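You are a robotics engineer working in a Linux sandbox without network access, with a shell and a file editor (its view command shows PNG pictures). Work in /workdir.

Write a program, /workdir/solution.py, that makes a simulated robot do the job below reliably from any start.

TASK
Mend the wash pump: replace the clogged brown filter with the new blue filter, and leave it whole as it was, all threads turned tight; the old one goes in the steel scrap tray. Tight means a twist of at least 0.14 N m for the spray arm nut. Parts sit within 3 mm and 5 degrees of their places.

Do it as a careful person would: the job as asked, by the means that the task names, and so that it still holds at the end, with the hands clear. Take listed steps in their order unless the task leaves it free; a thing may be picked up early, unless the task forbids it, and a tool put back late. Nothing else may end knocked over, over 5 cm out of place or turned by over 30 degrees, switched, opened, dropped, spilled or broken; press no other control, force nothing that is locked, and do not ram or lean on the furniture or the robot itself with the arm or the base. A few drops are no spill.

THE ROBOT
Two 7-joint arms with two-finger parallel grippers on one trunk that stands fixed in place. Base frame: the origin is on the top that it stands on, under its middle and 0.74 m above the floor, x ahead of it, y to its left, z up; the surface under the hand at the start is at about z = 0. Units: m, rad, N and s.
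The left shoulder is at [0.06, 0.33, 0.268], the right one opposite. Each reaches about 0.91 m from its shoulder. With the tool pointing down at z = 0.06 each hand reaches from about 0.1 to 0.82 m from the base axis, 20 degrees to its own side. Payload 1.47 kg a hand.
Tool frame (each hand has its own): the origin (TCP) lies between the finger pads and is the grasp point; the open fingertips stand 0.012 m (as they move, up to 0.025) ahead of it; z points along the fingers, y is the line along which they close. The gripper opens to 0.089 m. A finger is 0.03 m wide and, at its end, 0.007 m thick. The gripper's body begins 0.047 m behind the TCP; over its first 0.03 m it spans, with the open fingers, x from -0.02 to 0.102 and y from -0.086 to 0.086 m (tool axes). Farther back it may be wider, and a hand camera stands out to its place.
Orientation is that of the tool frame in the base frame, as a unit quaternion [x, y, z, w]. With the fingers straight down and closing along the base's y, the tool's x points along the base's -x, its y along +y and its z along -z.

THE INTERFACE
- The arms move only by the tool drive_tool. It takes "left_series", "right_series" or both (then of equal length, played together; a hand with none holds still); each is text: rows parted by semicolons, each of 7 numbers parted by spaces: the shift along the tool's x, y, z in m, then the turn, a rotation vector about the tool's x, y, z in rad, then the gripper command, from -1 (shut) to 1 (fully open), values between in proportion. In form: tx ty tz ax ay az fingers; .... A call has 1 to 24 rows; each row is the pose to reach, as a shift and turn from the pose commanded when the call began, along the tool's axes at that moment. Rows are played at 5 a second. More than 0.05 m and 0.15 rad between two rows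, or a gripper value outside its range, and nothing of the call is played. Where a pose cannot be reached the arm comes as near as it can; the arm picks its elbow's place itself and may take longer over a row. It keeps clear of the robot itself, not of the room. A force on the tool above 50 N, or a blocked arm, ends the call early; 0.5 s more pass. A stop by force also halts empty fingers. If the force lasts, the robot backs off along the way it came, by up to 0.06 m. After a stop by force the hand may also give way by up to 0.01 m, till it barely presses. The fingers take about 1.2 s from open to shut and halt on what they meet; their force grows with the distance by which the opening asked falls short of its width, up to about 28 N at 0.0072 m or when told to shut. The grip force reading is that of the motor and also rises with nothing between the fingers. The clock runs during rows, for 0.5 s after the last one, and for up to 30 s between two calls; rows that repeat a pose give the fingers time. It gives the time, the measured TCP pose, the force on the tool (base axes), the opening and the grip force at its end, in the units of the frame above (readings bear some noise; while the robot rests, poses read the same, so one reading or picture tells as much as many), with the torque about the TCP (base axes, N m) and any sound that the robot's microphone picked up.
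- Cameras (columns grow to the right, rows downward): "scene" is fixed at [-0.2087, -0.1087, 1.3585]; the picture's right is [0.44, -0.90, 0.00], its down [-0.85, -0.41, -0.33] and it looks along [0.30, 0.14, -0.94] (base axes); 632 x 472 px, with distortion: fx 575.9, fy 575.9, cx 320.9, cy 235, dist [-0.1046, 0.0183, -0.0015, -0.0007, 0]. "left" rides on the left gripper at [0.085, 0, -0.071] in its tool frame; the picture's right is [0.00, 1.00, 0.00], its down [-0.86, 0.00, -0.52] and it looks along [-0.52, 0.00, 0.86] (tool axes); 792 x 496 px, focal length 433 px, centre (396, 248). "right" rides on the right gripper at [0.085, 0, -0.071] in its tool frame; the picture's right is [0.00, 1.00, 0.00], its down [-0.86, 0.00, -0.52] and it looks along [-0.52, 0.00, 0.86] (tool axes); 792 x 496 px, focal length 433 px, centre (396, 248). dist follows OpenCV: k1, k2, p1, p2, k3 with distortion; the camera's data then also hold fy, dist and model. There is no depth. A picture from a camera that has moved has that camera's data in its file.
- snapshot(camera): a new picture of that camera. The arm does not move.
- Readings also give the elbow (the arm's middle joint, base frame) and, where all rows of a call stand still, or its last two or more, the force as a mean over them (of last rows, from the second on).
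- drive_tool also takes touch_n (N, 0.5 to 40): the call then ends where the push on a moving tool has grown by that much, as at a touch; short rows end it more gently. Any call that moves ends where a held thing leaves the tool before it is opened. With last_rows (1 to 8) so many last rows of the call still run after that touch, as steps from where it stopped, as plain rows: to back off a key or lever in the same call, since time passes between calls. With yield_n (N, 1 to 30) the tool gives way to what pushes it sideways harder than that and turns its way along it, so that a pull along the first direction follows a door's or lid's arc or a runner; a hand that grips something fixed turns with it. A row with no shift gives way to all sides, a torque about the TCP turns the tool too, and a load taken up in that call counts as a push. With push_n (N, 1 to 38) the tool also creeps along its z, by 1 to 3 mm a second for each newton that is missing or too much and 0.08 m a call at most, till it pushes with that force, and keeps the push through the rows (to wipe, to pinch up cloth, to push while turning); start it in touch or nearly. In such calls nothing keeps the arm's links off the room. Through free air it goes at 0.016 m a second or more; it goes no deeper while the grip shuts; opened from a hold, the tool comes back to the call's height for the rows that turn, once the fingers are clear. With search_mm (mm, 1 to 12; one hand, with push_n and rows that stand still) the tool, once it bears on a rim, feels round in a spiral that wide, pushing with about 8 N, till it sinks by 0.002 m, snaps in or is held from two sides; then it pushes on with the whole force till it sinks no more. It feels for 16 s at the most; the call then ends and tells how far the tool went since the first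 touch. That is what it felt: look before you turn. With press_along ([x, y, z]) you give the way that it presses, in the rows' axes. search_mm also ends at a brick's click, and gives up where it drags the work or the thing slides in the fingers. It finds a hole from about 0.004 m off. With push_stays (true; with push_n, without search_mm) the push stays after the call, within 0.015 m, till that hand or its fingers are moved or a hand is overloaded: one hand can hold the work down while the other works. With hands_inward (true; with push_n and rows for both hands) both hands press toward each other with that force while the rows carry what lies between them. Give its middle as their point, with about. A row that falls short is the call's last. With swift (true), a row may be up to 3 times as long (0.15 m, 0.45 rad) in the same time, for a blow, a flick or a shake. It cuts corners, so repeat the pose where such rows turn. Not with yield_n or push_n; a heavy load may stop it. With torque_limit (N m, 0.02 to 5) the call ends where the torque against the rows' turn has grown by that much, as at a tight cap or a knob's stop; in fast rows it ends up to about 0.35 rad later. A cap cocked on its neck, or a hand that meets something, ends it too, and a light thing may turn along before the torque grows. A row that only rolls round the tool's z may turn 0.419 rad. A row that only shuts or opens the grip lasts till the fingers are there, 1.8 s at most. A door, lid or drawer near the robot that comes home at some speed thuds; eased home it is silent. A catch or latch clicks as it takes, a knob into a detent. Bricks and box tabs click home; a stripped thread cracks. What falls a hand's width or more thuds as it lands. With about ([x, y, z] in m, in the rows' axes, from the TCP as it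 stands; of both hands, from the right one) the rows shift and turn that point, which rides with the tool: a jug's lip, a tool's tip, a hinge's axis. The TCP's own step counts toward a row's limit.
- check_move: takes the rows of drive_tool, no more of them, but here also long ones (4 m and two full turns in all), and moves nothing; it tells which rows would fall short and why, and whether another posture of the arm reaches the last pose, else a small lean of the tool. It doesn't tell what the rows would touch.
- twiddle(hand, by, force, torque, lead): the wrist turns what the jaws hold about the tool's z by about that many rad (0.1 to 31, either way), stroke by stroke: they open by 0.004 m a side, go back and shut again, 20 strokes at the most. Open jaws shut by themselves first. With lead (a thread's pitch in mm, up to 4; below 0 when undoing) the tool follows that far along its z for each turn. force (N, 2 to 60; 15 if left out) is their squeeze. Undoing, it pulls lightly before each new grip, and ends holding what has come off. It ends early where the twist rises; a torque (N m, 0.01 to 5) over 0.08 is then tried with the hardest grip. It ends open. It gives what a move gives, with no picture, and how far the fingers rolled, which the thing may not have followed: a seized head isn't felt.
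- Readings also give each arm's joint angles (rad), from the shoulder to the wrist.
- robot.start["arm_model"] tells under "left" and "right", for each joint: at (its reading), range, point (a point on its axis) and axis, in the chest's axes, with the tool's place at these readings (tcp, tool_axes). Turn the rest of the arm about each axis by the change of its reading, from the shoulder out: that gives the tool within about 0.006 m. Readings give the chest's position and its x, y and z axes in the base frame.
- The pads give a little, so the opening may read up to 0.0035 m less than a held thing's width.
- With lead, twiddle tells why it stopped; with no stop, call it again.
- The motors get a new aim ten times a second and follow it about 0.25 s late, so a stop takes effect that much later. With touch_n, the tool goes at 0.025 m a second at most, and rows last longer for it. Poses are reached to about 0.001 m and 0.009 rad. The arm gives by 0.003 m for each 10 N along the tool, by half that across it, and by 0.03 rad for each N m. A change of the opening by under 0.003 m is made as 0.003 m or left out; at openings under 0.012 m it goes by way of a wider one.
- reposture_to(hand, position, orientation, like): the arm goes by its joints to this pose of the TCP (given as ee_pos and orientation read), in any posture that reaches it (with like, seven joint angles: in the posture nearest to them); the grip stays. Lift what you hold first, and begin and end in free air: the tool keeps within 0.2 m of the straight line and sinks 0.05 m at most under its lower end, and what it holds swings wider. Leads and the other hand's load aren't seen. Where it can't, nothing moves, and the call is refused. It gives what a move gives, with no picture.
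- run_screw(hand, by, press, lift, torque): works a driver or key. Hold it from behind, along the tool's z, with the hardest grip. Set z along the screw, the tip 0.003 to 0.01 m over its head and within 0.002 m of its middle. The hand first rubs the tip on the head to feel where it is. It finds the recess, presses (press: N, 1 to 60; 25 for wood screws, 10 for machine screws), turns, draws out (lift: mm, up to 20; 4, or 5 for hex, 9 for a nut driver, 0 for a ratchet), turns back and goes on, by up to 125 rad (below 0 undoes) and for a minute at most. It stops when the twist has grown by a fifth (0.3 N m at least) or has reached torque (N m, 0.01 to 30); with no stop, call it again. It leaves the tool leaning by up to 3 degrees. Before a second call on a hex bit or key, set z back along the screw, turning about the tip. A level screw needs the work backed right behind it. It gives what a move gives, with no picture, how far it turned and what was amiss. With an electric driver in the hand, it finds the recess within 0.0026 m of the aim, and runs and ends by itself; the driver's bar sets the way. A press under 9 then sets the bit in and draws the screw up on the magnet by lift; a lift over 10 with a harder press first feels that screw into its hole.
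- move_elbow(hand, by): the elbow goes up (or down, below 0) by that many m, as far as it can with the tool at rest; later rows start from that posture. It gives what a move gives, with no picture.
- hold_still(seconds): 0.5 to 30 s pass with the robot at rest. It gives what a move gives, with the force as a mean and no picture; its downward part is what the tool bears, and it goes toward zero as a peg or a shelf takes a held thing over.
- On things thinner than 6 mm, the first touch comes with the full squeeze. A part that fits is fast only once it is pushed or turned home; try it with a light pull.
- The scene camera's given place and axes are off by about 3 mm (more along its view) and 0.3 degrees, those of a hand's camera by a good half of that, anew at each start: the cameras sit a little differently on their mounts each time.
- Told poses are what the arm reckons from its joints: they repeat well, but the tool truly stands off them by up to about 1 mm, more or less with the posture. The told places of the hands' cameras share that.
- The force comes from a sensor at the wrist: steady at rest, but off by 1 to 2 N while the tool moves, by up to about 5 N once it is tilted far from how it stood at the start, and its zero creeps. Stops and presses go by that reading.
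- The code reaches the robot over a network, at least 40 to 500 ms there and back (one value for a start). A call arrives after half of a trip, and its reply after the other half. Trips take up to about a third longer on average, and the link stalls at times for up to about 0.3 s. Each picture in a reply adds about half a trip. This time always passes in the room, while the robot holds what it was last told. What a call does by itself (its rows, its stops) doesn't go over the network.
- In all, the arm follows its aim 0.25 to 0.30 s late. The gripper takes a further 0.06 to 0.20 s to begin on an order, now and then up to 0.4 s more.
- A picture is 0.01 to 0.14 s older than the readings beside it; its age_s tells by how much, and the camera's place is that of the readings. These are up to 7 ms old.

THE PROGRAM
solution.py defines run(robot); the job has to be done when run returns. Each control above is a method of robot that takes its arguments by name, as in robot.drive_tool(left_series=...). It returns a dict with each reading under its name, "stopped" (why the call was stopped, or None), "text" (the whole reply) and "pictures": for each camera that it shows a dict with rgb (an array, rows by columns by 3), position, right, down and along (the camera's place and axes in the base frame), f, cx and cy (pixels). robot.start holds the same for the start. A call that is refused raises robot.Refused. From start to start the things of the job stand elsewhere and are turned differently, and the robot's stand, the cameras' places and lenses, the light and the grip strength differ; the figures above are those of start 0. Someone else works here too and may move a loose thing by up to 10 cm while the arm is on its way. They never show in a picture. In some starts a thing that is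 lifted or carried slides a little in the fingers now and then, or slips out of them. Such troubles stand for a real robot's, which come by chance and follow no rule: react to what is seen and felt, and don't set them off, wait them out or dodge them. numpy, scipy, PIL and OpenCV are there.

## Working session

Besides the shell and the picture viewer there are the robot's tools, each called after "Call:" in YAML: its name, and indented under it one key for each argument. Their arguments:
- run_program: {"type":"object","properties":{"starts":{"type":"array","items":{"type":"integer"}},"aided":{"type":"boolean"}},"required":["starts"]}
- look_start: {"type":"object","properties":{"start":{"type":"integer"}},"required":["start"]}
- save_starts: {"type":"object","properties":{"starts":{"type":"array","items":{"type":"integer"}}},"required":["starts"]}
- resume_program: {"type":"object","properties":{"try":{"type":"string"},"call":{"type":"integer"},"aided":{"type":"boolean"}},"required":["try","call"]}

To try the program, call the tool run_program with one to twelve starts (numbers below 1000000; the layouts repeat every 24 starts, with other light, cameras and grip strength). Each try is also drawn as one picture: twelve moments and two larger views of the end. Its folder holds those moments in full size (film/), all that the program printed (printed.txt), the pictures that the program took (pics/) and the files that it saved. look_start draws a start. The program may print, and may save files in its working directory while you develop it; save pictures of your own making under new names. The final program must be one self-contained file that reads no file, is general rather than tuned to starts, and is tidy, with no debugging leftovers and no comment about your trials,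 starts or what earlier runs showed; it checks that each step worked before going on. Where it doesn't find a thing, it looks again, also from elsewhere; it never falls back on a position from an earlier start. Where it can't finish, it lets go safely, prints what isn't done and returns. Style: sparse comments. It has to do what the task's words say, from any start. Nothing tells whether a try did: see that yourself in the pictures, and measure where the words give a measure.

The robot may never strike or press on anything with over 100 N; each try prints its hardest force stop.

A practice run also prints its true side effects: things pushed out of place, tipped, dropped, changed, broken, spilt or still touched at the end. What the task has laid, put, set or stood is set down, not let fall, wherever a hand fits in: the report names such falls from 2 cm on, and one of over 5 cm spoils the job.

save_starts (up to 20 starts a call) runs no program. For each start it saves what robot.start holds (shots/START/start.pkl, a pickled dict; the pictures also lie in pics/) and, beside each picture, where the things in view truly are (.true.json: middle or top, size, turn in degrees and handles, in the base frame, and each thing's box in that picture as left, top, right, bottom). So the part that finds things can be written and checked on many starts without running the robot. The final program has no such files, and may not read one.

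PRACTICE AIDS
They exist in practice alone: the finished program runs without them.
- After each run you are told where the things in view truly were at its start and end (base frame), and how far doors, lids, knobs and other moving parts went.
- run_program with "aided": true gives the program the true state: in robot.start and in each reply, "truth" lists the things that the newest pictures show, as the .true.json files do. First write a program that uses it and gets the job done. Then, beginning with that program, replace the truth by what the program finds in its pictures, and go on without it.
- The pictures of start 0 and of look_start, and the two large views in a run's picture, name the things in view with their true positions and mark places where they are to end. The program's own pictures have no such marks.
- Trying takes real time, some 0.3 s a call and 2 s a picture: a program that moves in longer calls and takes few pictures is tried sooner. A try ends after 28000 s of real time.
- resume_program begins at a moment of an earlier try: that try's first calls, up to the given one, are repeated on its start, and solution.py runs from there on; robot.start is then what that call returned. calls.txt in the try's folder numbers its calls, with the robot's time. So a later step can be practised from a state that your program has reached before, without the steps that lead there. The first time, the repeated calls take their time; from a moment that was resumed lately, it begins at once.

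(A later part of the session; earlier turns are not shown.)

Call:
run_program:
  starts: [56,57,50,53,26,37]
  aided: true

```text
start 56: the program ran to its end; ended at 538 s after 279 calls; force stops 0; side effects: none; picture: runs/021_start56/film.png
truly, at the start (base frame, m): blue filter middle [0.213, 0.396, 0.015], turned 138.0 degrees; white spray arm middle [0.17, 0.15, 0.087], turned -90.0 degrees; spray arm nut middle [0.17, 0.15, 0.11], turned -90.0 degrees; clogged brown filter middle [0.17, 0.15, 0.061], turned -90.0 degrees; leaflet middle [0.474, 0.016, 0.133], turned -84.0 degrees; wash pump middle [0.17, 0.141, 0.057], turned -90.0 degrees; steel scrap tray middle [0.2, -0.16, 0.011], turned -90.0 degrees
truly, at the end (base frame, m): blue filter middle [0.213, 0.396, 0.015], turned 138.0 degrees; white spray arm middle [0.402, 0.359, 0.011], turned 30.0 degrees; clogged brown filter middle [0.169, 0.151, 0.061], turned -91.0 degrees; leaflet middle [0.474, 0.016, 0.133], turned -84.0 degrees; wash pump middle [0.17, 0.143, 0.057], turned -90.0 degrees; steel scrap tray middle [0.2, -0.16, 0.011], turned -90.0 degrees
Trying again: the spray arm slipped out of the fingers.
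found again spray arm [0.2425 0.2254 0.0522] err [-0.5  0.4  0.2] yaw 0.4 tilt 0.0/0 up
Trying again: the spray arm slipped out of the fingers.
found again spray arm [0.2438 0.2244 0.0526] err [-0.2  0.4  0.6] yaw 0.1 tilt 0.0/0 up
Trying again: the spray arm slipped out of the fingers.
found again spray arm [0.2279 0.2031 0.0525] err [-1.1  1.1  0.5] yaw -0.2 tilt 0.0/0 up
Trying again: the spray arm slipped out of the fingers.
found again spray arm [0.2288 0.2039 0.0527] err [-1.2  0.9  0.7] yaw -0.1 tilt 0.0/0 up

start 57: the program ran to its end; ended at 699 s after 395 calls; force stops 0; side effects: none; picture: runs/021_start57/film.png
truly, at the start (base frame, m): blue filter middle [0.178, 0.498, 0.015], turned -57.0 degrees; white spray arm middle [0.17, 0.15, 0.087], turned -90.0 degrees; spray arm nut middle [0.17, 0.15, 0.11], turned -90.0 degrees; clogged brown filter middle [0.17, 0.15, 0.061], turned -90.0 degrees; pump scrap top [0.2, -0.16, 0.004], turned -90.0 degrees; leaflet middle [0.47, 0.153, 0.133], turned -80.0 degrees; wash pump middle [0.17, 0.141, 0.057], turned -90.0 degrees; steel scrap tray middle [0.2, -0.16, 0.011], turned -90.0 degrees
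truly, at the end (base frame, m): blue filter middle [0.178, 0.498, 0.015], turned -57.0 degrees; white spray arm middle [0.243, 0.279, 0.021], turned -20.0 degrees; spray arm nut middle [0.299, 0.019, 0.01], turned -82.0 degrees; clogged brown filter middle [0.169, 0.149, 0.061], turned -90.0 degrees; pump scrap top [0.2, -0.16, 0.004], turned -90.0 degrees; wash pump middle [0.17, 0.141, 0.057], turned -90.0 degrees; leaflet middle [0.471, 0.153, 0.133], turned -81.0 degrees; steel scrap tray middle [0.2, -0.16, 0.011], turned -90.0 degrees
Trying again: the spray arm slipped out of the fingers.
found again spray arm [0.2244 0.1875 0.0547] err [-0.6 -0.5  2.7] yaw -0.1 tilt 0.0/180 DOWN
found again spray arm [0.3197 0.4099 0.    ] err [-0.3 -0.1 -0. ] yaw -0.0 tilt 0.0/180 DOWN
found again spray arm [0.3627 0.4678 0.    ] err [-0.3 -0.2  0. ] yaw -0.0 tilt 0.0/180 DOWN
turned over
found again spray arm [0.3301 0.4812 0.    ] err [-0.9  0.2  0. ] yaw 0.1 tilt 0.0/0 up
Trying again: the spray arm slipped out of the fingers.
found again toppled spray arm [0.2427 0.2794 0.    ] err [-0.3  0.4 -0. ] yaw -0.3 tilt 0.0/90 DOWN
Trying again: the toppled spray arm lies where the hand can't take it.
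found again toppled spray arm [0.2429 0.2792 0.    ] err [-0.1  0.2 -0. ] yaw -0.3 tilt 0.0/90 DOWN
Trying again: the toppled spray arm lies where the hand can't take it.
found again toppled spray arm [0.2428 0.2792 0.    ] err [-0.2  0.2  0. ] yaw -0.3 tilt 0.0/90 DOWN
Trying again: the toppled spray arm lies where the hand can't take it.
found again toppled spray arm [0.243  0.2794 0.    ] err [ 0.   0.4 -0. ] yaw -0.3 tilt 0.0/90 DOWN
Trying again: the toppled spray arm lies where the hand can't take it.
found again toppled spray arm [0.2425 0.279  0.    ] err [-0.5 -0.   0. ] yaw -0.3 tilt 0.0/90 DOWN
Trying again: the toppled spray arm lies where the hand can't take it.
found again toppled spray arm [0.2428 0.2795 0.    ] err [-0.2  0.5 -0. ] yaw -0.3 tilt 0.0/90 DOWN
STOPPED the toppled spray arm lies where the hand can't take it

start 50: the program ran to its end; ended at 1704 s after 868 calls; force stops 0; side effects: none; picture: runs/021_start50/film.png
truly, at the start (base frame, m): blue filter middle [0.323, 0.421, 0.015], turned 3.0 degrees; white spray arm middle [0.17, 0.15, 0.087], turned -90.0 degrees; spray arm nut middle [0.17, 0.15, 0.11], turned -90.0 degrees; clogged brown filter middle [0.17, 0.15, 0.061], turned -90.0 degrees; pump scrap top [0.2, -0.16, 0.004], turned -90.0 degrees; leaflet middle [0.497, 0.098, 0.133], turned -100.0 degrees; wash pump middle [0.17, 0.141, 0.057], turned -90.0 degrees; steel scrap tray middle [0.2, -0.16, 0.011], turned -90.0 degrees
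truly, at the end (base frame, m): blue filter middle [0.323, 0.421, 0.015], turned 3.0 degrees; white spray arm middle [0.29, 0.241, 0.011], turned -47.0 degrees; spray arm nut middle [0.311, 0.169, 0.01], turned -53.0 degrees; clogged brown filter middle [0.17, 0.15, 0.061], turned -90.0 degrees; pump scrap top [0.2, -0.16, 0.004], turned -90.0 degrees; wash pump middle [0.17, 0.141, 0.057], turned -90.0 degrees; leaflet middle [0.497, 0.098, 0.133], turned -100.0 degrees; steel scrap tray middle [0.2, -0.16, 0.011], turned -90.0 degrees

Trying again: the spray arm slipped out of the fingers.
found again spray arm [0.2901 0.2393 0.    ] err [ 0.1 -1.7  0. ] yaw -0.1 tilt 0.0/0 up
found again spray arm [0.2903 0.2394 0.    ] err [ 0.3 -1.6  0. ] yaw -0.1 tilt 0.0/0 up
found again spray arm [0.29   0.2393 0.    ] err [ 0.  -1.7  0. ] yaw -0.1 tilt 0.0/0 up
found again spray arm [0.2901 0.2392 0.    ] err [ 0.1 -1.8  0. ] yaw -0.1 tilt 0.0/0 up
found again spray arm [0.2902 0.2393 0.    ] err [ 0.2 -1.7  0. ] yaw -0.2 tilt 0.0/0 up
Trying again: the spray arm can't be got at.
found again spray arm [0.2901 0.2393 0.    ] err [ 0.1 -1.7  0. ] yaw -0.1 tilt 0.0/0 up
found again spray arm [0.2902 0.2393 0.    ] err [ 0.2 -1.7  0. ] yaw -0.1 tilt 0.0/0 up
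found again spray arm [0.2903 0.2394 0.    ] err [ 0.3 -1.6  0. ] yaw -0.1 tilt 0.0/0 up
found again spray arm [0.2901 0.2393 0.    ] err [ 0.1 -1.7  0. ] yaw -0.1 tilt 0.0/0 up
found again spray arm [0.2902 0.2394 0.    ] err [ 0.2 -1.6  0. ] yaw -0.1 tilt 0.0/0 up
Trying again: the spray arm can't be got at.
found again spray arm [0.2901 0.2395 0.    ] err [ 0.1 -1.5  0. ] yaw -0.1 tilt 0.0/0 up
found again spray arm [0.29   0.2393 0.    ] err [ 0.  -1.7  0. ] yaw -0.1 tilt 0.0/0 up
found again spray arm [0.2902 0.2394 0.    ] err [ 0.2 -1.6  0. ] yaw -0.0 tilt 0.0/0 up
found again spray arm [0.2902 0.2395 0.    ] err [ 0.2 -1.5  0. ] yaw -0.1 tilt 0.0/0 up
found again spray arm [0.2903 0.2394 0.    ] err [ 0.3 -1.6  0. ] yaw -0.1 tilt 0.0/0 up
Trying again: the spray arm can't be got at.
found again spray arm [0.2902 0.2393 0.    ] err [ 0.2 -1.7  0. ] yaw -0.1 tilt 0.0/0 up
found again spray arm [0.29   0.2393 0.    ] err [ 0.  -1.7  0. ] yaw -0.1 tilt 0.0/0 up
found again spray arm [0.2901 0.2394 0.    ] err [ 0.1 -1.6  0. ] yaw -0.1 tilt 0.0/0 up
found again spray arm [0.2902 0.2394 0.    ] err [ 0.2 -1.6  0. ] yaw -0.1 tilt 0.0/0 up
found again spray arm [0.2902 0.2393 0.    ] err [ 0.2 -1.7  0. ] yaw -0.1 tilt 0.0/0 up
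Trying again: the spray arm can't be got at.
found again spray arm [0.2902 0.2395 0.    ] err [ 0.2 -1.5  0. ] yaw -0.1 tilt 0.0/0 up
found again spray arm [0.2903 0.2395 0.    ] err [ 0.3 -1.5  0. ] yaw -0.1 tilt 0.0/0 up
found again spray arm [0.2902 0.2393 0.    ] err [ 0.2 -1.7  0. ] yaw -0.0 tilt 0.0/0 up
found again spray arm [0.2902 0.2394 0.    ] err [ 0.2 -1.6  0. ] yaw -0.1 tilt 0.0/0 up
found again spray arm [0.2902 0.2395 0.    ] err [ 0.2 -1.5  0. ] yaw -0.1 tilt 0.0/0 up
STOPPED the spray arm can't be got at

start 53: the program ran to its end; ended at 503 s after 276 calls; force stops 0; side effects: none; picture: runs/021_start53/film.png
truly, at the start (base frame, m): blue filter middle [0.226, 0.411, 0.015], turned -23.0 degrees; white spray arm middle [0.17, 0.15, 0.087], turned -90.0 degrees; spray arm nut middle [0.17, 0.15, 0.11], turned -90.0 degrees; clogged brown filter middle [0.17, 0.15, 0.061], turned -90.0 degrees; pump scrap top [0.2, -0.16, 0.004], turned -90.0 degrees; leaflet middle [0.517, 0.105, 0.133], turned -85.0 degrees
truly, at the end (base frame, m): blue filter middle [0.226, 0.411, 0.015], turned -23.0 degrees; white spray arm middle [0.33, 0.12, 0.011], turned -75.0 degrees; spray arm nut middle [0.3, 0.019, 0.01], turned -78.0 degrees; clogged brown filter middle [0.17, 0.15, 0.061], turned -90.0 degrees; pump scrap top [0.2, -0.16, 0.004], turned -90.0 degrees; leaflet middle [0.517, 0.105, 0.133], turned -85.0 degrees; wash pump middle [0.17, 0.141, 0.057], turned -90.0 degrees; steel scrap tray middle [0.2, -0.16, 0.011], turned -90.0 degrees
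Trying again: the spray arm slipped out of the fingers.
found again spray arm [0.2228 0.1151 0.0516] err [ 0.8 -0.9 -0.4] yaw 0.2 tilt 0.0/0 up
Trying again: the spray arm slipped out of the fingers.
found again spray arm [0.2233 0.116  0.0521] err [ 0.3 -1.   0.1] yaw 0.1 tilt 0.0/0 up
Trying again: the spray arm slipped out of the fingers.
found again spray arm [0.2244 0.1157 0.0517] err [ 0.4 -1.3 -0.3] yaw 0.3 tilt 0.0/0 up
Trying again: the spray arm slipped out of the fingers.
found again spray arm [0.2276 0.1163 0.052 ] err [ 0.6 -0.7 -0. ] yaw 0.2 tilt 0.0/0 up

start 26: the program ran to its end; ended at 652 s after 376 calls; force stops 0; side effects: none; picture: runs/021_start26/film.png
truly, at the start (base frame, m): blue filter middle [0.323, 0.421, 0.015], turned 3.0 degrees; white spray arm middle [0.17, 0.15, 0.087], turned -90.0 degrees; spray arm nut middle [0.17, 0.15, 0.11], turned -90.0 degrees; clogged brown filter middle [0.17, 0.15, 0.061], turned -90.0 degrees; pump scrap top [0.2, -0.16, 0.004], turned -90.0 degrees; leaflet middle [0.497, 0.098, 0.133], turned -100.0 degrees
truly, at the end (base frame, m): blue filter middle [0.323, 0.421, 0.015], turned 3.0 degrees; white spray arm middle [0.329, 0.15, 0.011], turned -90.0 degrees; spray arm nut middle [0.289, -0.001, 0.01], turned -83.0 degrees; clogged brown filter middle [0.17, 0.15, 0.061], turned -90.0 degrees; pump scrap top [0.2, -0.16, 0.004], turned -90.0 degrees; leaflet middle [0.497, 0.098, 0.133], turned -100.0 degrees; wash pump middle [0.17, 0.141, 0.057], turned -90.0 degrees; steel scrap tray middle [0.2, -0.16, 0.011], turned -90.0 degrees
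Trying again: the spray arm slipped out of the fingers.
found again spray arm [0.2289 0.1499 0.0532] err [ 0.9 -0.1  1.2] yaw 0.4 tilt 0.0/178 DOWN
found again spray arm [0.3298 0.1489 0.    ] err [ 0.8 -1.1  0. ] yaw -0.1 tilt 0.0/180 DOWN
turned over
found again spray arm [0.3302 0.148  0.    ] err [ 1.2 -1.   0. ] yaw 0.1 tilt 0.0/0 up
Trying again: the spray arm slipped out of the fingers.
found again spray arm [0.245  0.1151 0.0517] err [ 1.  -0.9 -0.3] yaw -0.2 tilt 0.0/0 up
Trying again: the spray arm slipped out of the fingers.
found again spray arm [0.2444 0.1146 0.0524] err [ 0.4 -1.4  0.4] yaw -0.2 tilt 0.0/0 up
Trying again: the spray arm slipped out of the fingers.
found again spray arm [0.2445 0.1147 0.0522] err [ 0.5 -1.3  0.2] yaw -0.2 tilt 0.0/0 up

start 37: the program ran to its end; ended at 810 s after 482 calls; force stops 0; side effects: none; picture: runs/021_start37/film.png
truly, at the start (base frame, m): blue filter middle [0.318, 0.453, 0.015], turned 163.0 degrees; white spray arm middle [0.17, 0.15, 0.087], turned -90.0 degrees; spray arm nut middle [0.17, 0.15, 0.11], turned -90.0 degrees; clogged brown filter middle [0.17, 0.15, 0.061], turned -90.0 degrees; pump scrap top [0.2, -0.16, 0.004], turned -90.0 degrees; leaflet middle [0.541, 0.148, 0.133], turned -93.0 degrees; wash pump middle [0.17, 0.141, 0.057], turned -90.0 degrees; steel scrap tray middle [0.2, -0.16, 0.011], turned -90.0 degrees
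truly, at the end (base frame, m): blue filter middle [0.318, 0.453, 0.015], turned 163.0 degrees; white spray arm middle [0.329, 0.009, 0.011], turned -75.0 degrees; spray arm nut middle [0.333, 0.182, 0.01], turned -19.0 degrees; clogged brown filter middle [0.171, 0.151, 0.061], turned -90.0 degrees; pump scrap top [0.2, -0.16, 0.004], turned -90.0 degrees; leaflet middle [0.541, 0.148, 0.133], turned -93.0 degrees; wash pump middle [0.17, 0.143, 0.057], turned -90.0 degrees; steel scrap tray middle [0.2, -0.16, 0.011], turned -90.0 degrees
Trying again: the spray arm slipped out of the fingers.
found again spray arm [0.2948 0.0623 0.    ] err [ 0.6  0.5 -0. ] yaw 0.4 tilt 4.3/180 DOWN
found again spray arm [ 0.3694 -0.0861  0.    ] err [ 0.4 -0.1  0. ] yaw 0.3 tilt 0.0/180 DOWN
turned over
found again spray arm [0.3306 0.0098 0.    ] err [0.6 0.8 0. ] yaw -0.1 tilt 0.0/0 up
Trying again: the spray arm slipped out of the fingers.
found again spray arm [0.3179 0.0692 0.    ] err [0.9 0.2 0. ] yaw -0.1 tilt 0.0/0 up
Trying again: the spray arm slipped out of the fingers.
found again spray arm [0.2772 0.0676 0.    ] err [ 0.2 -0.4  0. ] yaw 0.4 tilt 0.0/0 up
found again spray arm [0.3207 0.0286 0.    ] err [0.7 0.6 0. ] yaw 0.3 tilt 0.0/0 up
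Trying again: the spray arm slipped out of the fingers.
found again spray arm [0.3181 0.0656 0.    ] err [ 0.1 -0.4  0. ] yaw 0.1 tilt 0.0/180 DOWN
turned over
found again spray arm [0.3312 0.0089 0.    ] err [ 1.2 -0.1  0. ] yaw -0.1 tilt 0.0/0 up
```

```bash
cd /workdir/runs/021_start50; grep -n -A9 " grasp spray" trace.txt | cut -c1-170 | sed -n 12,34p; n=$(grep " grasp spray" trace.txt | sed -n 2p | awk '{print $1}'); awk -v n=$n '$1>=n && $1<=n+12' calls2.txt | cut -c1-290; cd ../021_start57; grep -n -B3 -A14 "found again spray arm \[0.3197" trace.txt | cut -c1-170 | tail -16; ls | tail -12; cd /workdir/dev; cat mont.py
```

```text
87: 154  259.1 grasp spray arm [0.    0.    0.026] tilt 0.00 0.058
88- 157  269.5 look d032_fetch-take-approach-still_there
89- 157  269.5     yes spray arm sup 0.80 seen 0.90 doubt 0.19 [0.3345 0.2678 0.    ] err [ 0.5 -1.2  0. ] yaw -0.4 tilt 0.0/180
90- 160  272.2 look d033_fetch-take-approach-still_there
91- 160  272.2     yes spray arm sup 0.79 seen 0.93 doubt 0.16 [0.3343 0.2676 0.    ] err [ 0.3 -1.4  0. ] yaw -0.4 tilt 0.0/180
92- 162  275.2 look d034_fetch-take-approach-still_there
93- 162  275.2     yes spray arm sup 0.76 seen 0.78 doubt 0.16 [0.3344 0.2678 0.    ] err [ 0.4 -1.2  0. ] yaw -0.4 tilt 0.0/180
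94- 165  280.0 look d035_fetch-take
95- 165  280.0     grip spray arm [ 1.4  1.  22. ] [0.3353 0.2655 0.0346] err [ 1.8 -4.   4.6] yaw 0.1 tilt 4.1/180
96- 165  280.0 meet [0.3186 0.3041 0.28  ]
--
121: 222  394.4 grasp spray arm [0.    0.    0.026] tilt 0.00 0.058
122- 225  406.3 look d045_fetch-take-approach-still_there
123- 225  406.3     yes spray arm sup 0.95 seen 0.90 doubt 0.14 [0.2603 0.5611 0.    ] err [-0.7 -0.9  0. ] yaw -0.3 tilt 0.0/0
124- 230  411.0 look d046_fetch-take-approach-still_there
125- 230  411.0     yes spray arm sup 0.95 seen 0.90 doubt 0.12 [0.2602 0.5611 0.    ] err [-0.8 -0.9  0. ] yaw -0.2 tilt 0.0/0
126- 232  414.2 look d047_fetch-take-approach-still_there
127- 232  414.2     yes spray arm sup 0.94 seen 0.78 doubt 0.10 [0.2596 0.5602 0.    ] err [-1.4 -1.8  0. ] yaw -0.3 tilt 0.0/0
128- 235  419.1 look d048_fetch-take
129- 235  419.1     grip spray arm [ 0.1  0.5 25.1] [0.2605 0.5608 0.0308] err [-0.5 -1.2  0.8] yaw -0.2 tilt 0.3/0
130- 240  430.4 PRINT Trying again: the spray arm slipped out of the fingers.
--
142: 257  463.0 grasp spray arm [0.    0.    0.026] tilt 0.00 0.058
156 drive_tool fetch>take>approach>travel t=269.5 [0.3336, 0.268, 0.1162] q=[0.648, -0.539, -0.459, 2.843, -0.325, 0.815, -0.485] F=[0.3, -0.2, 0.1] T=[0.04, 0.04, 0.0] w=0.0888   []
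158 drive_tool fetch>take>approach t=271.2 [0.3341, 0.2678, 0.0704] q=[0.67, -0.37, -0.515, 2.887, -0.316, 0.609, -0.52] F=[0.1, -0.1, -0.1] T=[0.02, 0.04, 0.0] w=0.0579   []
159 drive_tool fetch>take>approach t=272.2 [0.3342, 0.2677, 0.0708] q=[0.668, -0.372, -0.513, 2.889, -0.318, 0.607, -0.52] F=[0.3, -0.1, 0.0] T=[0.01, 0.05, 0.0] w=0.0579   []
161 drive_tool fetch>take>approach t=275.2 [0.3353, 0.2678, 0.0268] q=[0.723, -0.166, -0.567, 2.918, -0.244, 0.365, -0.578] F=[0.5, 0.0, -0.2] T=[-0.01, 0.07, 0.0] w=0.0579   []
163 drive_tool fetch>take>grip t=277.8 [0.335, 0.2677, 0.0266] q=[0.721, -0.164, -0.565, 2.918, -0.244, 0.363, -0.578] F=[0.5, -0.1, -0.2] T=[0.01, 0.07, 0.0] w=0.0419   []
164 drive_tool fetch>take t=280.0 [0.3351, 0.2672, 0.0566] q=[0.668, -0.312, -0.52, 2.906, -0.309, 0.522, -0.529] F=[0.7, -0.1, -0.8] T=[0.02, 0.11, 0.0] w=0.0419   []
108- 196  301.6 nozzles False
109: 196  301.6 PRINT found again spray arm [0.3197 0.4099 0.    ] err [-0.3 -0.1 -0. ] yaw -0.0 tilt 0.0/180 DOWN
110- 196  301.6 grasp spray arm [0.    0.    0.026] tilt 0.00 0.058
111- 199  313.0 look d042_fetch-take-approach-still_there
112- 199  313.0     yes spray arm sup 0.78 seen 0.90 doubt 0.22 [0.3194 0.4094 0.    ] err [-0.6 -0.6  0. ] yaw -0.1 tilt 0.0/180
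113- 203  316.0 look d043_fetch-take-approach-still_there
114- 203  316.0     NO  spray arm sup 0.09 seen 0.95 doubt 0.59 [0.3066 0.4129 0.    ] err [-56.4 -55.1   0. ] yaw -4.5 tilt 0.0/180
115- 207  320.9 look d044_fetch-take-approach-still_there-find_again-views_from
116- 210  324.8 look d045_fetch-take-approach-still_there-find_again-views_from
117- 210  324.8 suspects 5s 
118-          spray arm 0.95 2.0 [0.3625 0.4692 0.0027] err [-0.5  1.   2.7] yaw -0.1 tilt 0.8/180
119- 213  334.3 look d046_fetch-take-approach-still_there-find_again-locate-examine-views_from
120- 216  338.8 look d047_fetch-take-approach-still_there-find_again-locate-examine-views_from
121- 219  343.2 look d048_fetch-take-approach-still_there-find_again-locate-examine-views_from
122- 219  343.2 suspects 7s 
123-          spray arm 0.81 2.9 [0.3626 0.4681 0.0018] err [-0.4  0.2  1.8] yaw -0.0 tilt 0.5/180
d091_find_again-views_from.jpg
d092_find_again-views_from.jpg
d093_find_again-locate-examine-views_from.jpg
d094_find_again-locate-examine-views_from.jpg
d095_find_again-locate-examine-views_from.jpg
film
film.png
log.json
pics
printed.txt
solution.py
trace.txt
import sys, cv2, numpy as np, glob
def mont(files, out, cols=3, scale=0.66):
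    ims=[]
    for f in files:
        im=cv2.imread(f) if isinstance(f,str) else f
        im=cv2.resize(im,(int(792*scale),int(496*scale)),interpolation=cv2.INTER_AREA)
        if isinstance(f,str): cv2.putText(im,'/'.join(f.split('/')[-2:])[4:-4],(4,14),0,0.45,(0,0,255),1)
        ims.append(im)
    while len(ims)%cols: ims.append(np.zeros_like(ims[0]))
    cv2.imwrite(out,np.vstack([np.hstack(ims[i:i+cols]) for i in range(0,len(ims),cols)]))
if __name__=='__main__':
    mont(sys.argv[3:],sys.argv[1],int(sys.argv[2]))
```

```bash
cd /workdir/runs/021_start50; sed -n 130,156p trace.txt | cut -c1-170; awk '$1>=257 && $1<=268' calls2.txt | cut -c1-290; cd /workdir/dev; python mont.py /workdir/pics/m.png 3 ../runs/021_start50/d05[2456]*.jpg ../runs/021_start57/d09[34]*.jpg
```

```text
 240  430.4 PRINT Trying again: the spray arm slipped out of the fingers.
 245  437.7 look d049_find_again-views_from
 248  442.3 look d050_find_again-views_from
 248  442.3 suspects 9s 
          spray arm 0.96 2.0 [0.3093 0.2174 0.0132] err [ 0.9 -1.1  1.1] yaw 0.0 tilt 7.9/173
 251  452.9 look d051_find_again-locate-examine-views_from
 254  457.9 look d052_find_again-locate-examine-views_from
 257  463.0 look d053_find_again-locate-examine-views_from
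 257  463.0 suspects 12s 
          spray arm 0.93 2.9 [0.308  0.2171 0.0138] err [ 0.1 -1.3  1.6] yaw -0.3 tilt 8.4/173
 257  463.0 nozzles False
 257  463.0 PRINT found again spray arm [0.3081 0.2176 0.0133] err [ 0.2 -1.   1.2] yaw -0.1 tilt 7.4/173 DOWN
 257  463.0 grasp spray arm [0.    0.    0.026] tilt 0.00 0.058
 260  473.6 look d054_fetch-take-approach-still_there
 260  473.6     yes spray arm sup 0.79 seen 0.90 doubt 0.19 [0.3086 0.2168 0.0133] err [ 0.6 -1.8  1.2] yaw -0.1 tilt 7.4/173
 265  478.8 look d055_fetch-take-approach-still_there
 265  478.8     yes spray arm sup 0.79 seen 0.93 doubt 0.18 [0.3085 0.2167 0.0133] err [ 0.5 -1.8  1.2] yaw -0.1 tilt 7.4/173
 270  484.9 look d056_fetch-take-approach-still_there
 270  484.9     yes spray arm sup 0.76 seen 0.78 doubt 0.16 [0.3085 0.2176 0.0133] err [ 0.5 -1.   1.2] yaw -0.1 tilt 7.4/173
 273  489.8 look d057_fetch-take
 273  489.8     grip spray arm [ 1.7 -0.1 23.8] [0.3094 0.2154 0.0464] err [ 0.4 -3.8  4.4] yaw 0.3 tilt 3.9/173
 273  489.8 meet [0.3186 0.3041 0.28  ]
 277  498.8 look d058_fetch-turn_over
 277  498.8     grip spray arm [ 0.2  0.6 23.2] [0.3188 0.3022 0.2704] err [1.8 2.4 5.4] yaw 0.1 tilt 0.7/176
 290  527.0 look d059_fetch-turn_over-roll_upright
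 290  527.0     yes spray arm sup 0.67 seen 0.93 doubt 0.55 [0.3183 0.303  0.2694] err [-0.5  0.3  2.4] yaw 0.4 tilt 2.3/179
 290  527.0 nozzles False
259 drive_tool fetch>take>approach>travel t=473.6 [0.3091, 0.2327, 0.1292] q=[0.661, -0.668, -0.417, 2.902, -0.178, 0.834, -1.115] F=[0.3, 0.0, 0.3] T=[0.0, 0.03, 0.0] w=0.0883   []
261 drive_tool fetch>take>approach t=475.7 [0.3087, 0.2254, 0.0831] q=[0.705, -0.503, -0.459, 2.96, -0.161, 0.609, -1.133] F=[0.2, 0.3, 0.1] T=[-0.05, 0.03, 0.01] w=0.0584   []
262 drive_tool fetch>take>approach t=476.8 [0.3087, 0.2254, 0.0831] q=[0.703, -0.503, -0.459, 2.96, -0.161, 0.611, -1.133] F=[0.6, -0.1, 0.1] T=[0.01, 0.09, 0.0] w=0.0584   []
263 drive_tool fetch>take>approach t=477.8 [0.3088, 0.2267, 0.0842] q=[0.7, -0.508, -0.461, 2.958, -0.162, 0.616, -1.136] F=[0.4, 0.4, 0.1] T=[-0.05, 0.06, 0.0] w=0.0584   []
264 drive_tool fetch>take>approach t=478.8 [0.3084, 0.2254, 0.0841] q=[0.703, -0.506, -0.457, 2.96, -0.161, 0.614, -1.133] F=[0.4, 0.3, -0.2] T=[-0.06, 0.05, 0.0] w=0.0584   []
266 drive_tool fetch>take>approach t=480.3 [0.3092, 0.226, 0.0843] q=[0.703, -0.503, -0.459, 2.957, -0.161, 0.614, -1.134] F=[0.7, 0.4, -0.2] T=[-0.07, 0.1, -0.01] w=0.0584   []
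267 drive_tool fetch>take>approach t=481.2 [0.3081, 0.2264, 0.0831] q=[0.707, -0.501, -0.468, 2.957, -0.154, 0.616, -1.143] F=[0.7, 0.2, 0.4] T=[-0.02, 0.1, 0.0] w=0.0584   []
268 drive_tool fetch>take>approach t=482.3 [0.3085, 0.2254, 0.0829] q=[0.703, -0.503, -0.459, 2.96, -0.159, 0.609, -1.133] F=[0.8, 0.1, 0.4] T=[-0.01, 0.11, -0.01] w=0.0584   []
```

View /workdir/pics/m.png

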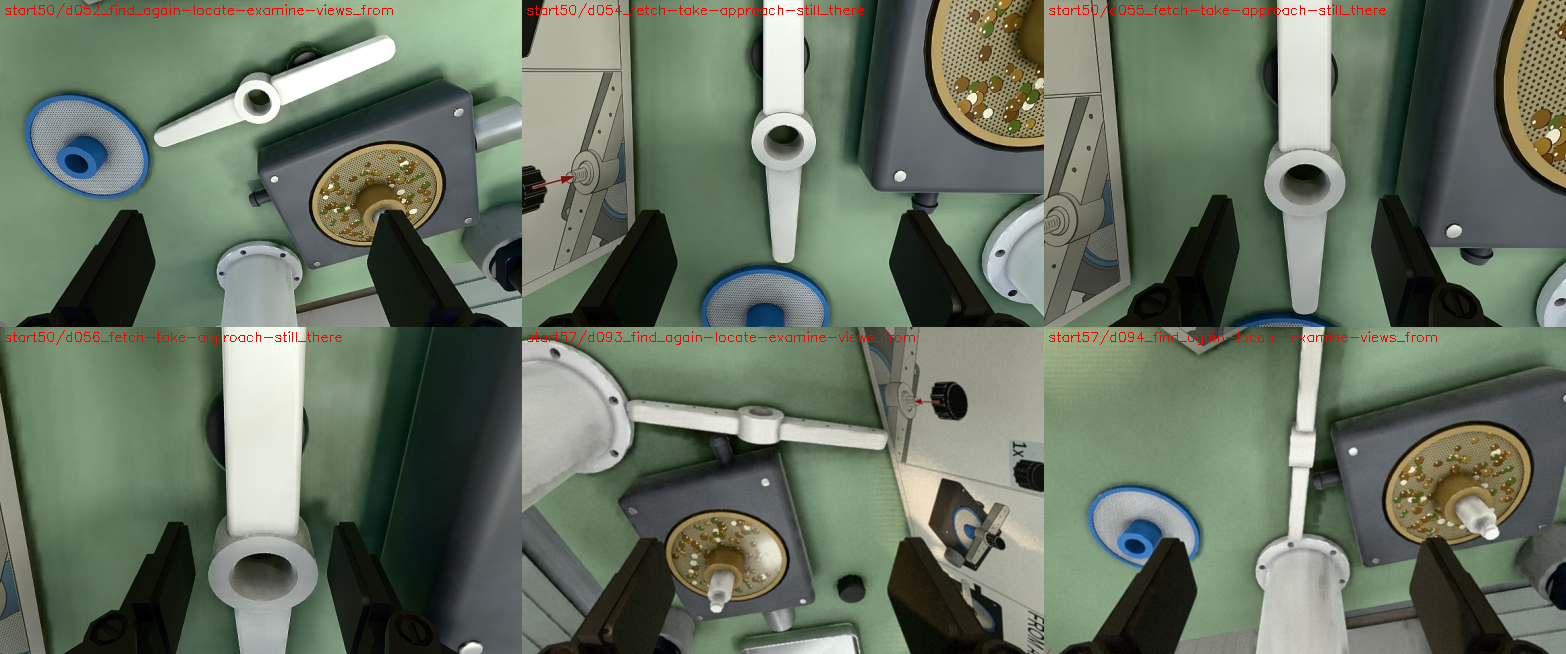

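```bash
cd /workdir/dev && ls && wc -l m*.py && cat m1_base.py m2_hand.py
```

```text
aided.py
base0.py
build.sh
cal.pkl
data.py
drop1.py
drop2.py
drops.py
e1.py
e2.py
e3.py
e4.py
e5.py
e6.py
e7.py
e8.py
ed1.py
ed2.py
ed3.py
ed4.py
ed5.py
exp1.py
keep
kin.py
m1_base.py
m2_hand.py
m3_plan.py
m4_see.py
m5_scene.py
m6_job.py
mont.py
mounts.pkl
o1.txt
o2.txt
plan.py
spy.py
sub.py
t0.py
t1.py
t10.py
t11.py
t12.py
t13.py
t14.py
t15.py
t2.py
t3.py
t4.py
t5.py
t6.py
t7.py
t8.py
t9.py
vis.py
  127 m1_base.py
  114 m2_hand.py
  148 m3_plan.py
  257 m4_see.py
  188 m5_scene.py
  591 m6_job.py
   12 mont.py
 1437 total
"""Replaces the wash pump's filter: nut off, spray arm off, filters swapped, all put back and tightened."""
from contextlib import contextmanager, suppress
from dataclasses import dataclass
from itertools import product

import cv2
import numpy as np
from scipy.spatial.transform import Rotation

UP = np.array([0.0, 0.0, 1.0])
FULL_OPENING = 0.0887

NUT, ARM, OLD, NEW = "nut", "spray arm", "brown filter", "blue filter"
PUMP, TRAY, LEAFLET = "pump", "tray", "leaflet"
# On its side the spray arm has another outline and is gripped differently, so it goes by another name.
TOPPLED = "toppled spray arm"
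ROUND, BARS = (NUT, OLD, NEW), (ARM, TOPPLED)


@dataclass(frozen=True)
class Part:
    width: float        # across the hub that is gripped
    height: float
    radius: float       # greatest reach from the axis
    grip: float         # height of the grasp point over the underside
    seat: float = 0.0   # height of the underside on the pump
    blade: float = 0.0  # width across a blade


PARTS = {
    NUT: Part(0.038, 0.020, 0.019, 0.026, 0.100),
    ARM: Part(0.042, 0.022, 0.120, 0.026, 0.076, blade=0.0235),
    OLD: Part(0.040, 0.030, 0.065, 0.033, 0.046),
    NEW: Part(0.040, 0.030, 0.065, 0.033, 0.046),
    TOPPLED: Part(0.022, 0.042, 0.120, 0.043, blade=0.015),
}
DECK, STUD_TOP, PITCH = 0.050, 0.113, 0.00175
TRAY_HALF, TRAY_RIM, TRAY_FLOOR = 0.095, 0.022, 0.004
LEAFLET_HALF, LEAFLET_FOOT, LEAFLET_RIDGE, LEAFLET_TOP = 0.21, 0.0965, 0.045, 0.265


class Trouble(Exception):
    """A step didn't work out."""


def wrap(angle):
    return (angle + np.pi) % (2 * np.pi) - np.pi


def turn(vector):
    return Rotation.from_rotvec(vector).as_matrix()


def rotvec(matrix):
    return Rotation.from_matrix(matrix).as_rotvec()


def unit(vector):
    return vector / np.linalg.norm(vector)


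def swing(a, b):
    """The shortest rotation that takes the unit vector a to b."""
    axis = np.cross(a, b)
    sine = np.linalg.norm(axis)
    if sine < 1e-9:
        return np.eye(3) if a @ b > 0 else turn([np.pi, 0, 0])
    return turn(axis / sine * np.arctan2(sine, a @ b))


def ring(radius, z, count, start=0.0, end=2 * np.pi):
    a = start + (np.arange(count) + 0.5) * (end - start) / count
    return np.c_[radius * np.cos(a), radius * np.sin(a), np.full(count, z)]


@dataclass(frozen=True)
class Pose:
    """A frame. A thing's origin is the middle of its underside, its x lies along its length."""
    p: np.ndarray
    R: np.ndarray

    @staticmethod
    def flat(x, y, z=0.0, yaw=0.0):
        return Pose(np.array([x, y, z], float), turn(yaw * UP))

    @staticmethod
    def tool(p, heading, lean=0.0):
        """Fingers down, camera towards heading; lean tips the fingers away from the camera's side."""
        return Pose(np.array(p, float), turn(heading * UP) @ np.diag([1.0, -1.0, -1.0]) @ turn([0, -lean, 0]))

    def __matmul__(self, other):
        return Pose(self.p + self.R @ other.p, self.R @ other.R)

    def inverse(self):
        return Pose(-self.R.T @ self.p, self.R.T)

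    def apply(self, points):
        return points @ self.R.T + self.p

    def shifted(self, by):
        return Pose(self.p + by, self.R)

    def at_height(self, z):
        return self.shifted((z - self.p[2]) * UP)

    def levelled(self):
        return Pose.flat(*self.p, self.yaw)

    def backed(self, distance):
        return self.shifted(-distance * self.R[:, 2])

    def spun(self, angle):
        return self @ Pose.flat(0, 0, 0, angle)

    @property
    def yaw(self):
        return np.arctan2(self.R[1, 0], self.R[0, 0])

    @property
    def tilt(self):
        return np.arccos(np.clip(self.R[2, 2], -1, 1))


def apart(a, b):
    return np.linalg.norm(a.p[:2] - b.p[:2])


class Hand:
    """One arm, moved by poses in the base frame. The arms share their latest reading."""

    def __init__(self, robot, side, reading):
        self.robot, self.side, self.reading = robot, side, reading
        self.shoulder = np.add(robot.start["arm_model"][side]["point"][0], robot.start["chest position"])
        self.opening = FULL_OPENING

    def read(self, name):
        return np.array(self.reading[f"{self.side}_{name}"], float)

    @property
    def pose(self):
        return Pose(self.read("ee_pos"), Rotation.from_quat(self.read("orientation")).as_matrix())

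    @property
    def width(self):
        return float(self.read("gripper_width"))

    def polar(self, pose):
        """Radius, azimuth, heading off the radius (about the last joint's angle) and the tool's lean."""
        d = pose.p[:2] - self.shoulder[:2]
        azimuth = np.arctan2(d[1], d[0])
        heading = np.arctan2(-pose.R[1, 1], -pose.R[0, 1]) - np.pi / 2
        lean = rotvec(Pose.tool(pose.p, heading).R.T @ pose.R)
        return np.hypot(*d), azimuth, wrap(heading - azimuth), lean

    def reaches(self, pose, roll_limit=2.3):
        flange = pose.p - 0.247 * pose.R[:, 2] - self.shoulder
        along = flange @ pose.R[:, 2]
        across = np.sqrt(max(flange @ flange - along ** 2, 0.0))
        _, azimuth, roll, _ = self.polar(pose)
        return 0.141 < np.hypot(along, across - 0.076) < 0.61 and abs(roll) <= roll_limit and abs(azimuth) < 2.4

    def series(self, rows):
        fingers = 2 * self.opening / FULL_OPENING - 1
        text = ";".join(" ".join(f"{v:.5f}" for v in (*row, fingers)) for row in rows)
        return {f"{self.side}_series": text}

    def rows_to(self, poses):
        back, rows, last = self.pose.inverse(), [], np.zeros(3)
        for pose in poses:
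            relative = back @ pose
            spin = rotvec(relative.R)
            last = spin - 2 * np.pi * unit(spin) if np.linalg.norm(spin - last) > np.pi else spin
            rows.append(np.r_[relative.p, last])
        return rows

    def play(self, rows, **options):
        self.reading.update(self.robot.drive_tool(**self.series(rows), **options))
        return self.reading["stopped"]

    def follow(self, waypoints, step=0.03, **options):
        """Goes through the waypoints; returns why it was stopped, or None."""
        todo = list(waypoints)
        while todo:
            poses, last = [], self.pose
            while todo and len(poses) < 24:
                shift, spin = todo[0].p - last.p, rotvec(last.R.T @ todo[0].R)
                count = max(1, np.ceil(max(np.linalg.norm(shift) / step, np.linalg.norm(spin) / 0.13)))
                last = Pose(last.p + shift / count, last.R @ turn(spin / count))
                poses.append(last)
                if count == 1:
                    todo.pop(0)
            if self.play(self.rows_to(poses), **options):
                return self.reading["stopped"]
        return None

    def error(self, goal):
        return np.linalg.norm(self.pose.p - goal.p), np.linalg.norm(rotvec(self.pose.R.T @ goal.R))

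    def settle(self, goal, within=0.0006):
        for _ in range(3):
            shift, spin = self.error(goal)
            if shift < within and spin < 12 * within:
                return
            if shift > 0.02 or spin > 0.1:
                break
            self.follow([goal])
        if self.error(goal)[0] > max(0.003, within):
            raise Trouble(f"the {self.side} hand fell short of its pose")

    def can_follow(self, waypoints):
        picks = np.unique(np.linspace(0, len(waypoints) - 1, 12).round().astype(int))
        reply = self.robot.check_move(**self.series(self.rows_to([waypoints[i] for i in picks])))
        return "fall short" not in reply["text"]

    def feel_to(self, goal, force, step=0.005):
        """Moves slowly to the goal; True if it met something first."""
        return bool(self.follow([goal], step, touch_n=force))

    def roll(self, angle, feed=0.0, step=0.4, **options):
        count = int(np.ceil(abs(angle) / step))
        return self.play([np.array([0, 0, feed, 0, 0, angle]) * k / count for k in range(1, count + 1)], **options)

    def set_opening(self, opening):
        self.opening = min(opening, FULL_OPENING)
        self.play([np.zeros(6)])

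    def feel_for_hole(self):
        self.play([np.zeros(6)], push_n=6, search_mm=4, press_along=list(-self.pose.R[2]))

    def raise_elbow(self):
        self.reading.update(self.robot.move_elbow(hand=self.side, by=0.2))

    def reposture(self, pose, like):
        orientation = Rotation.from_matrix(pose.R).as_quat()
        self.reading.update(self.robot.reposture_to(hand=self.side, position=list(pose.p),
                                                    orientation=list(orientation), like=like))

    def rest(self, seconds=0.5):
        self.reading.update(self.robot.hold_still(seconds=seconds))
```

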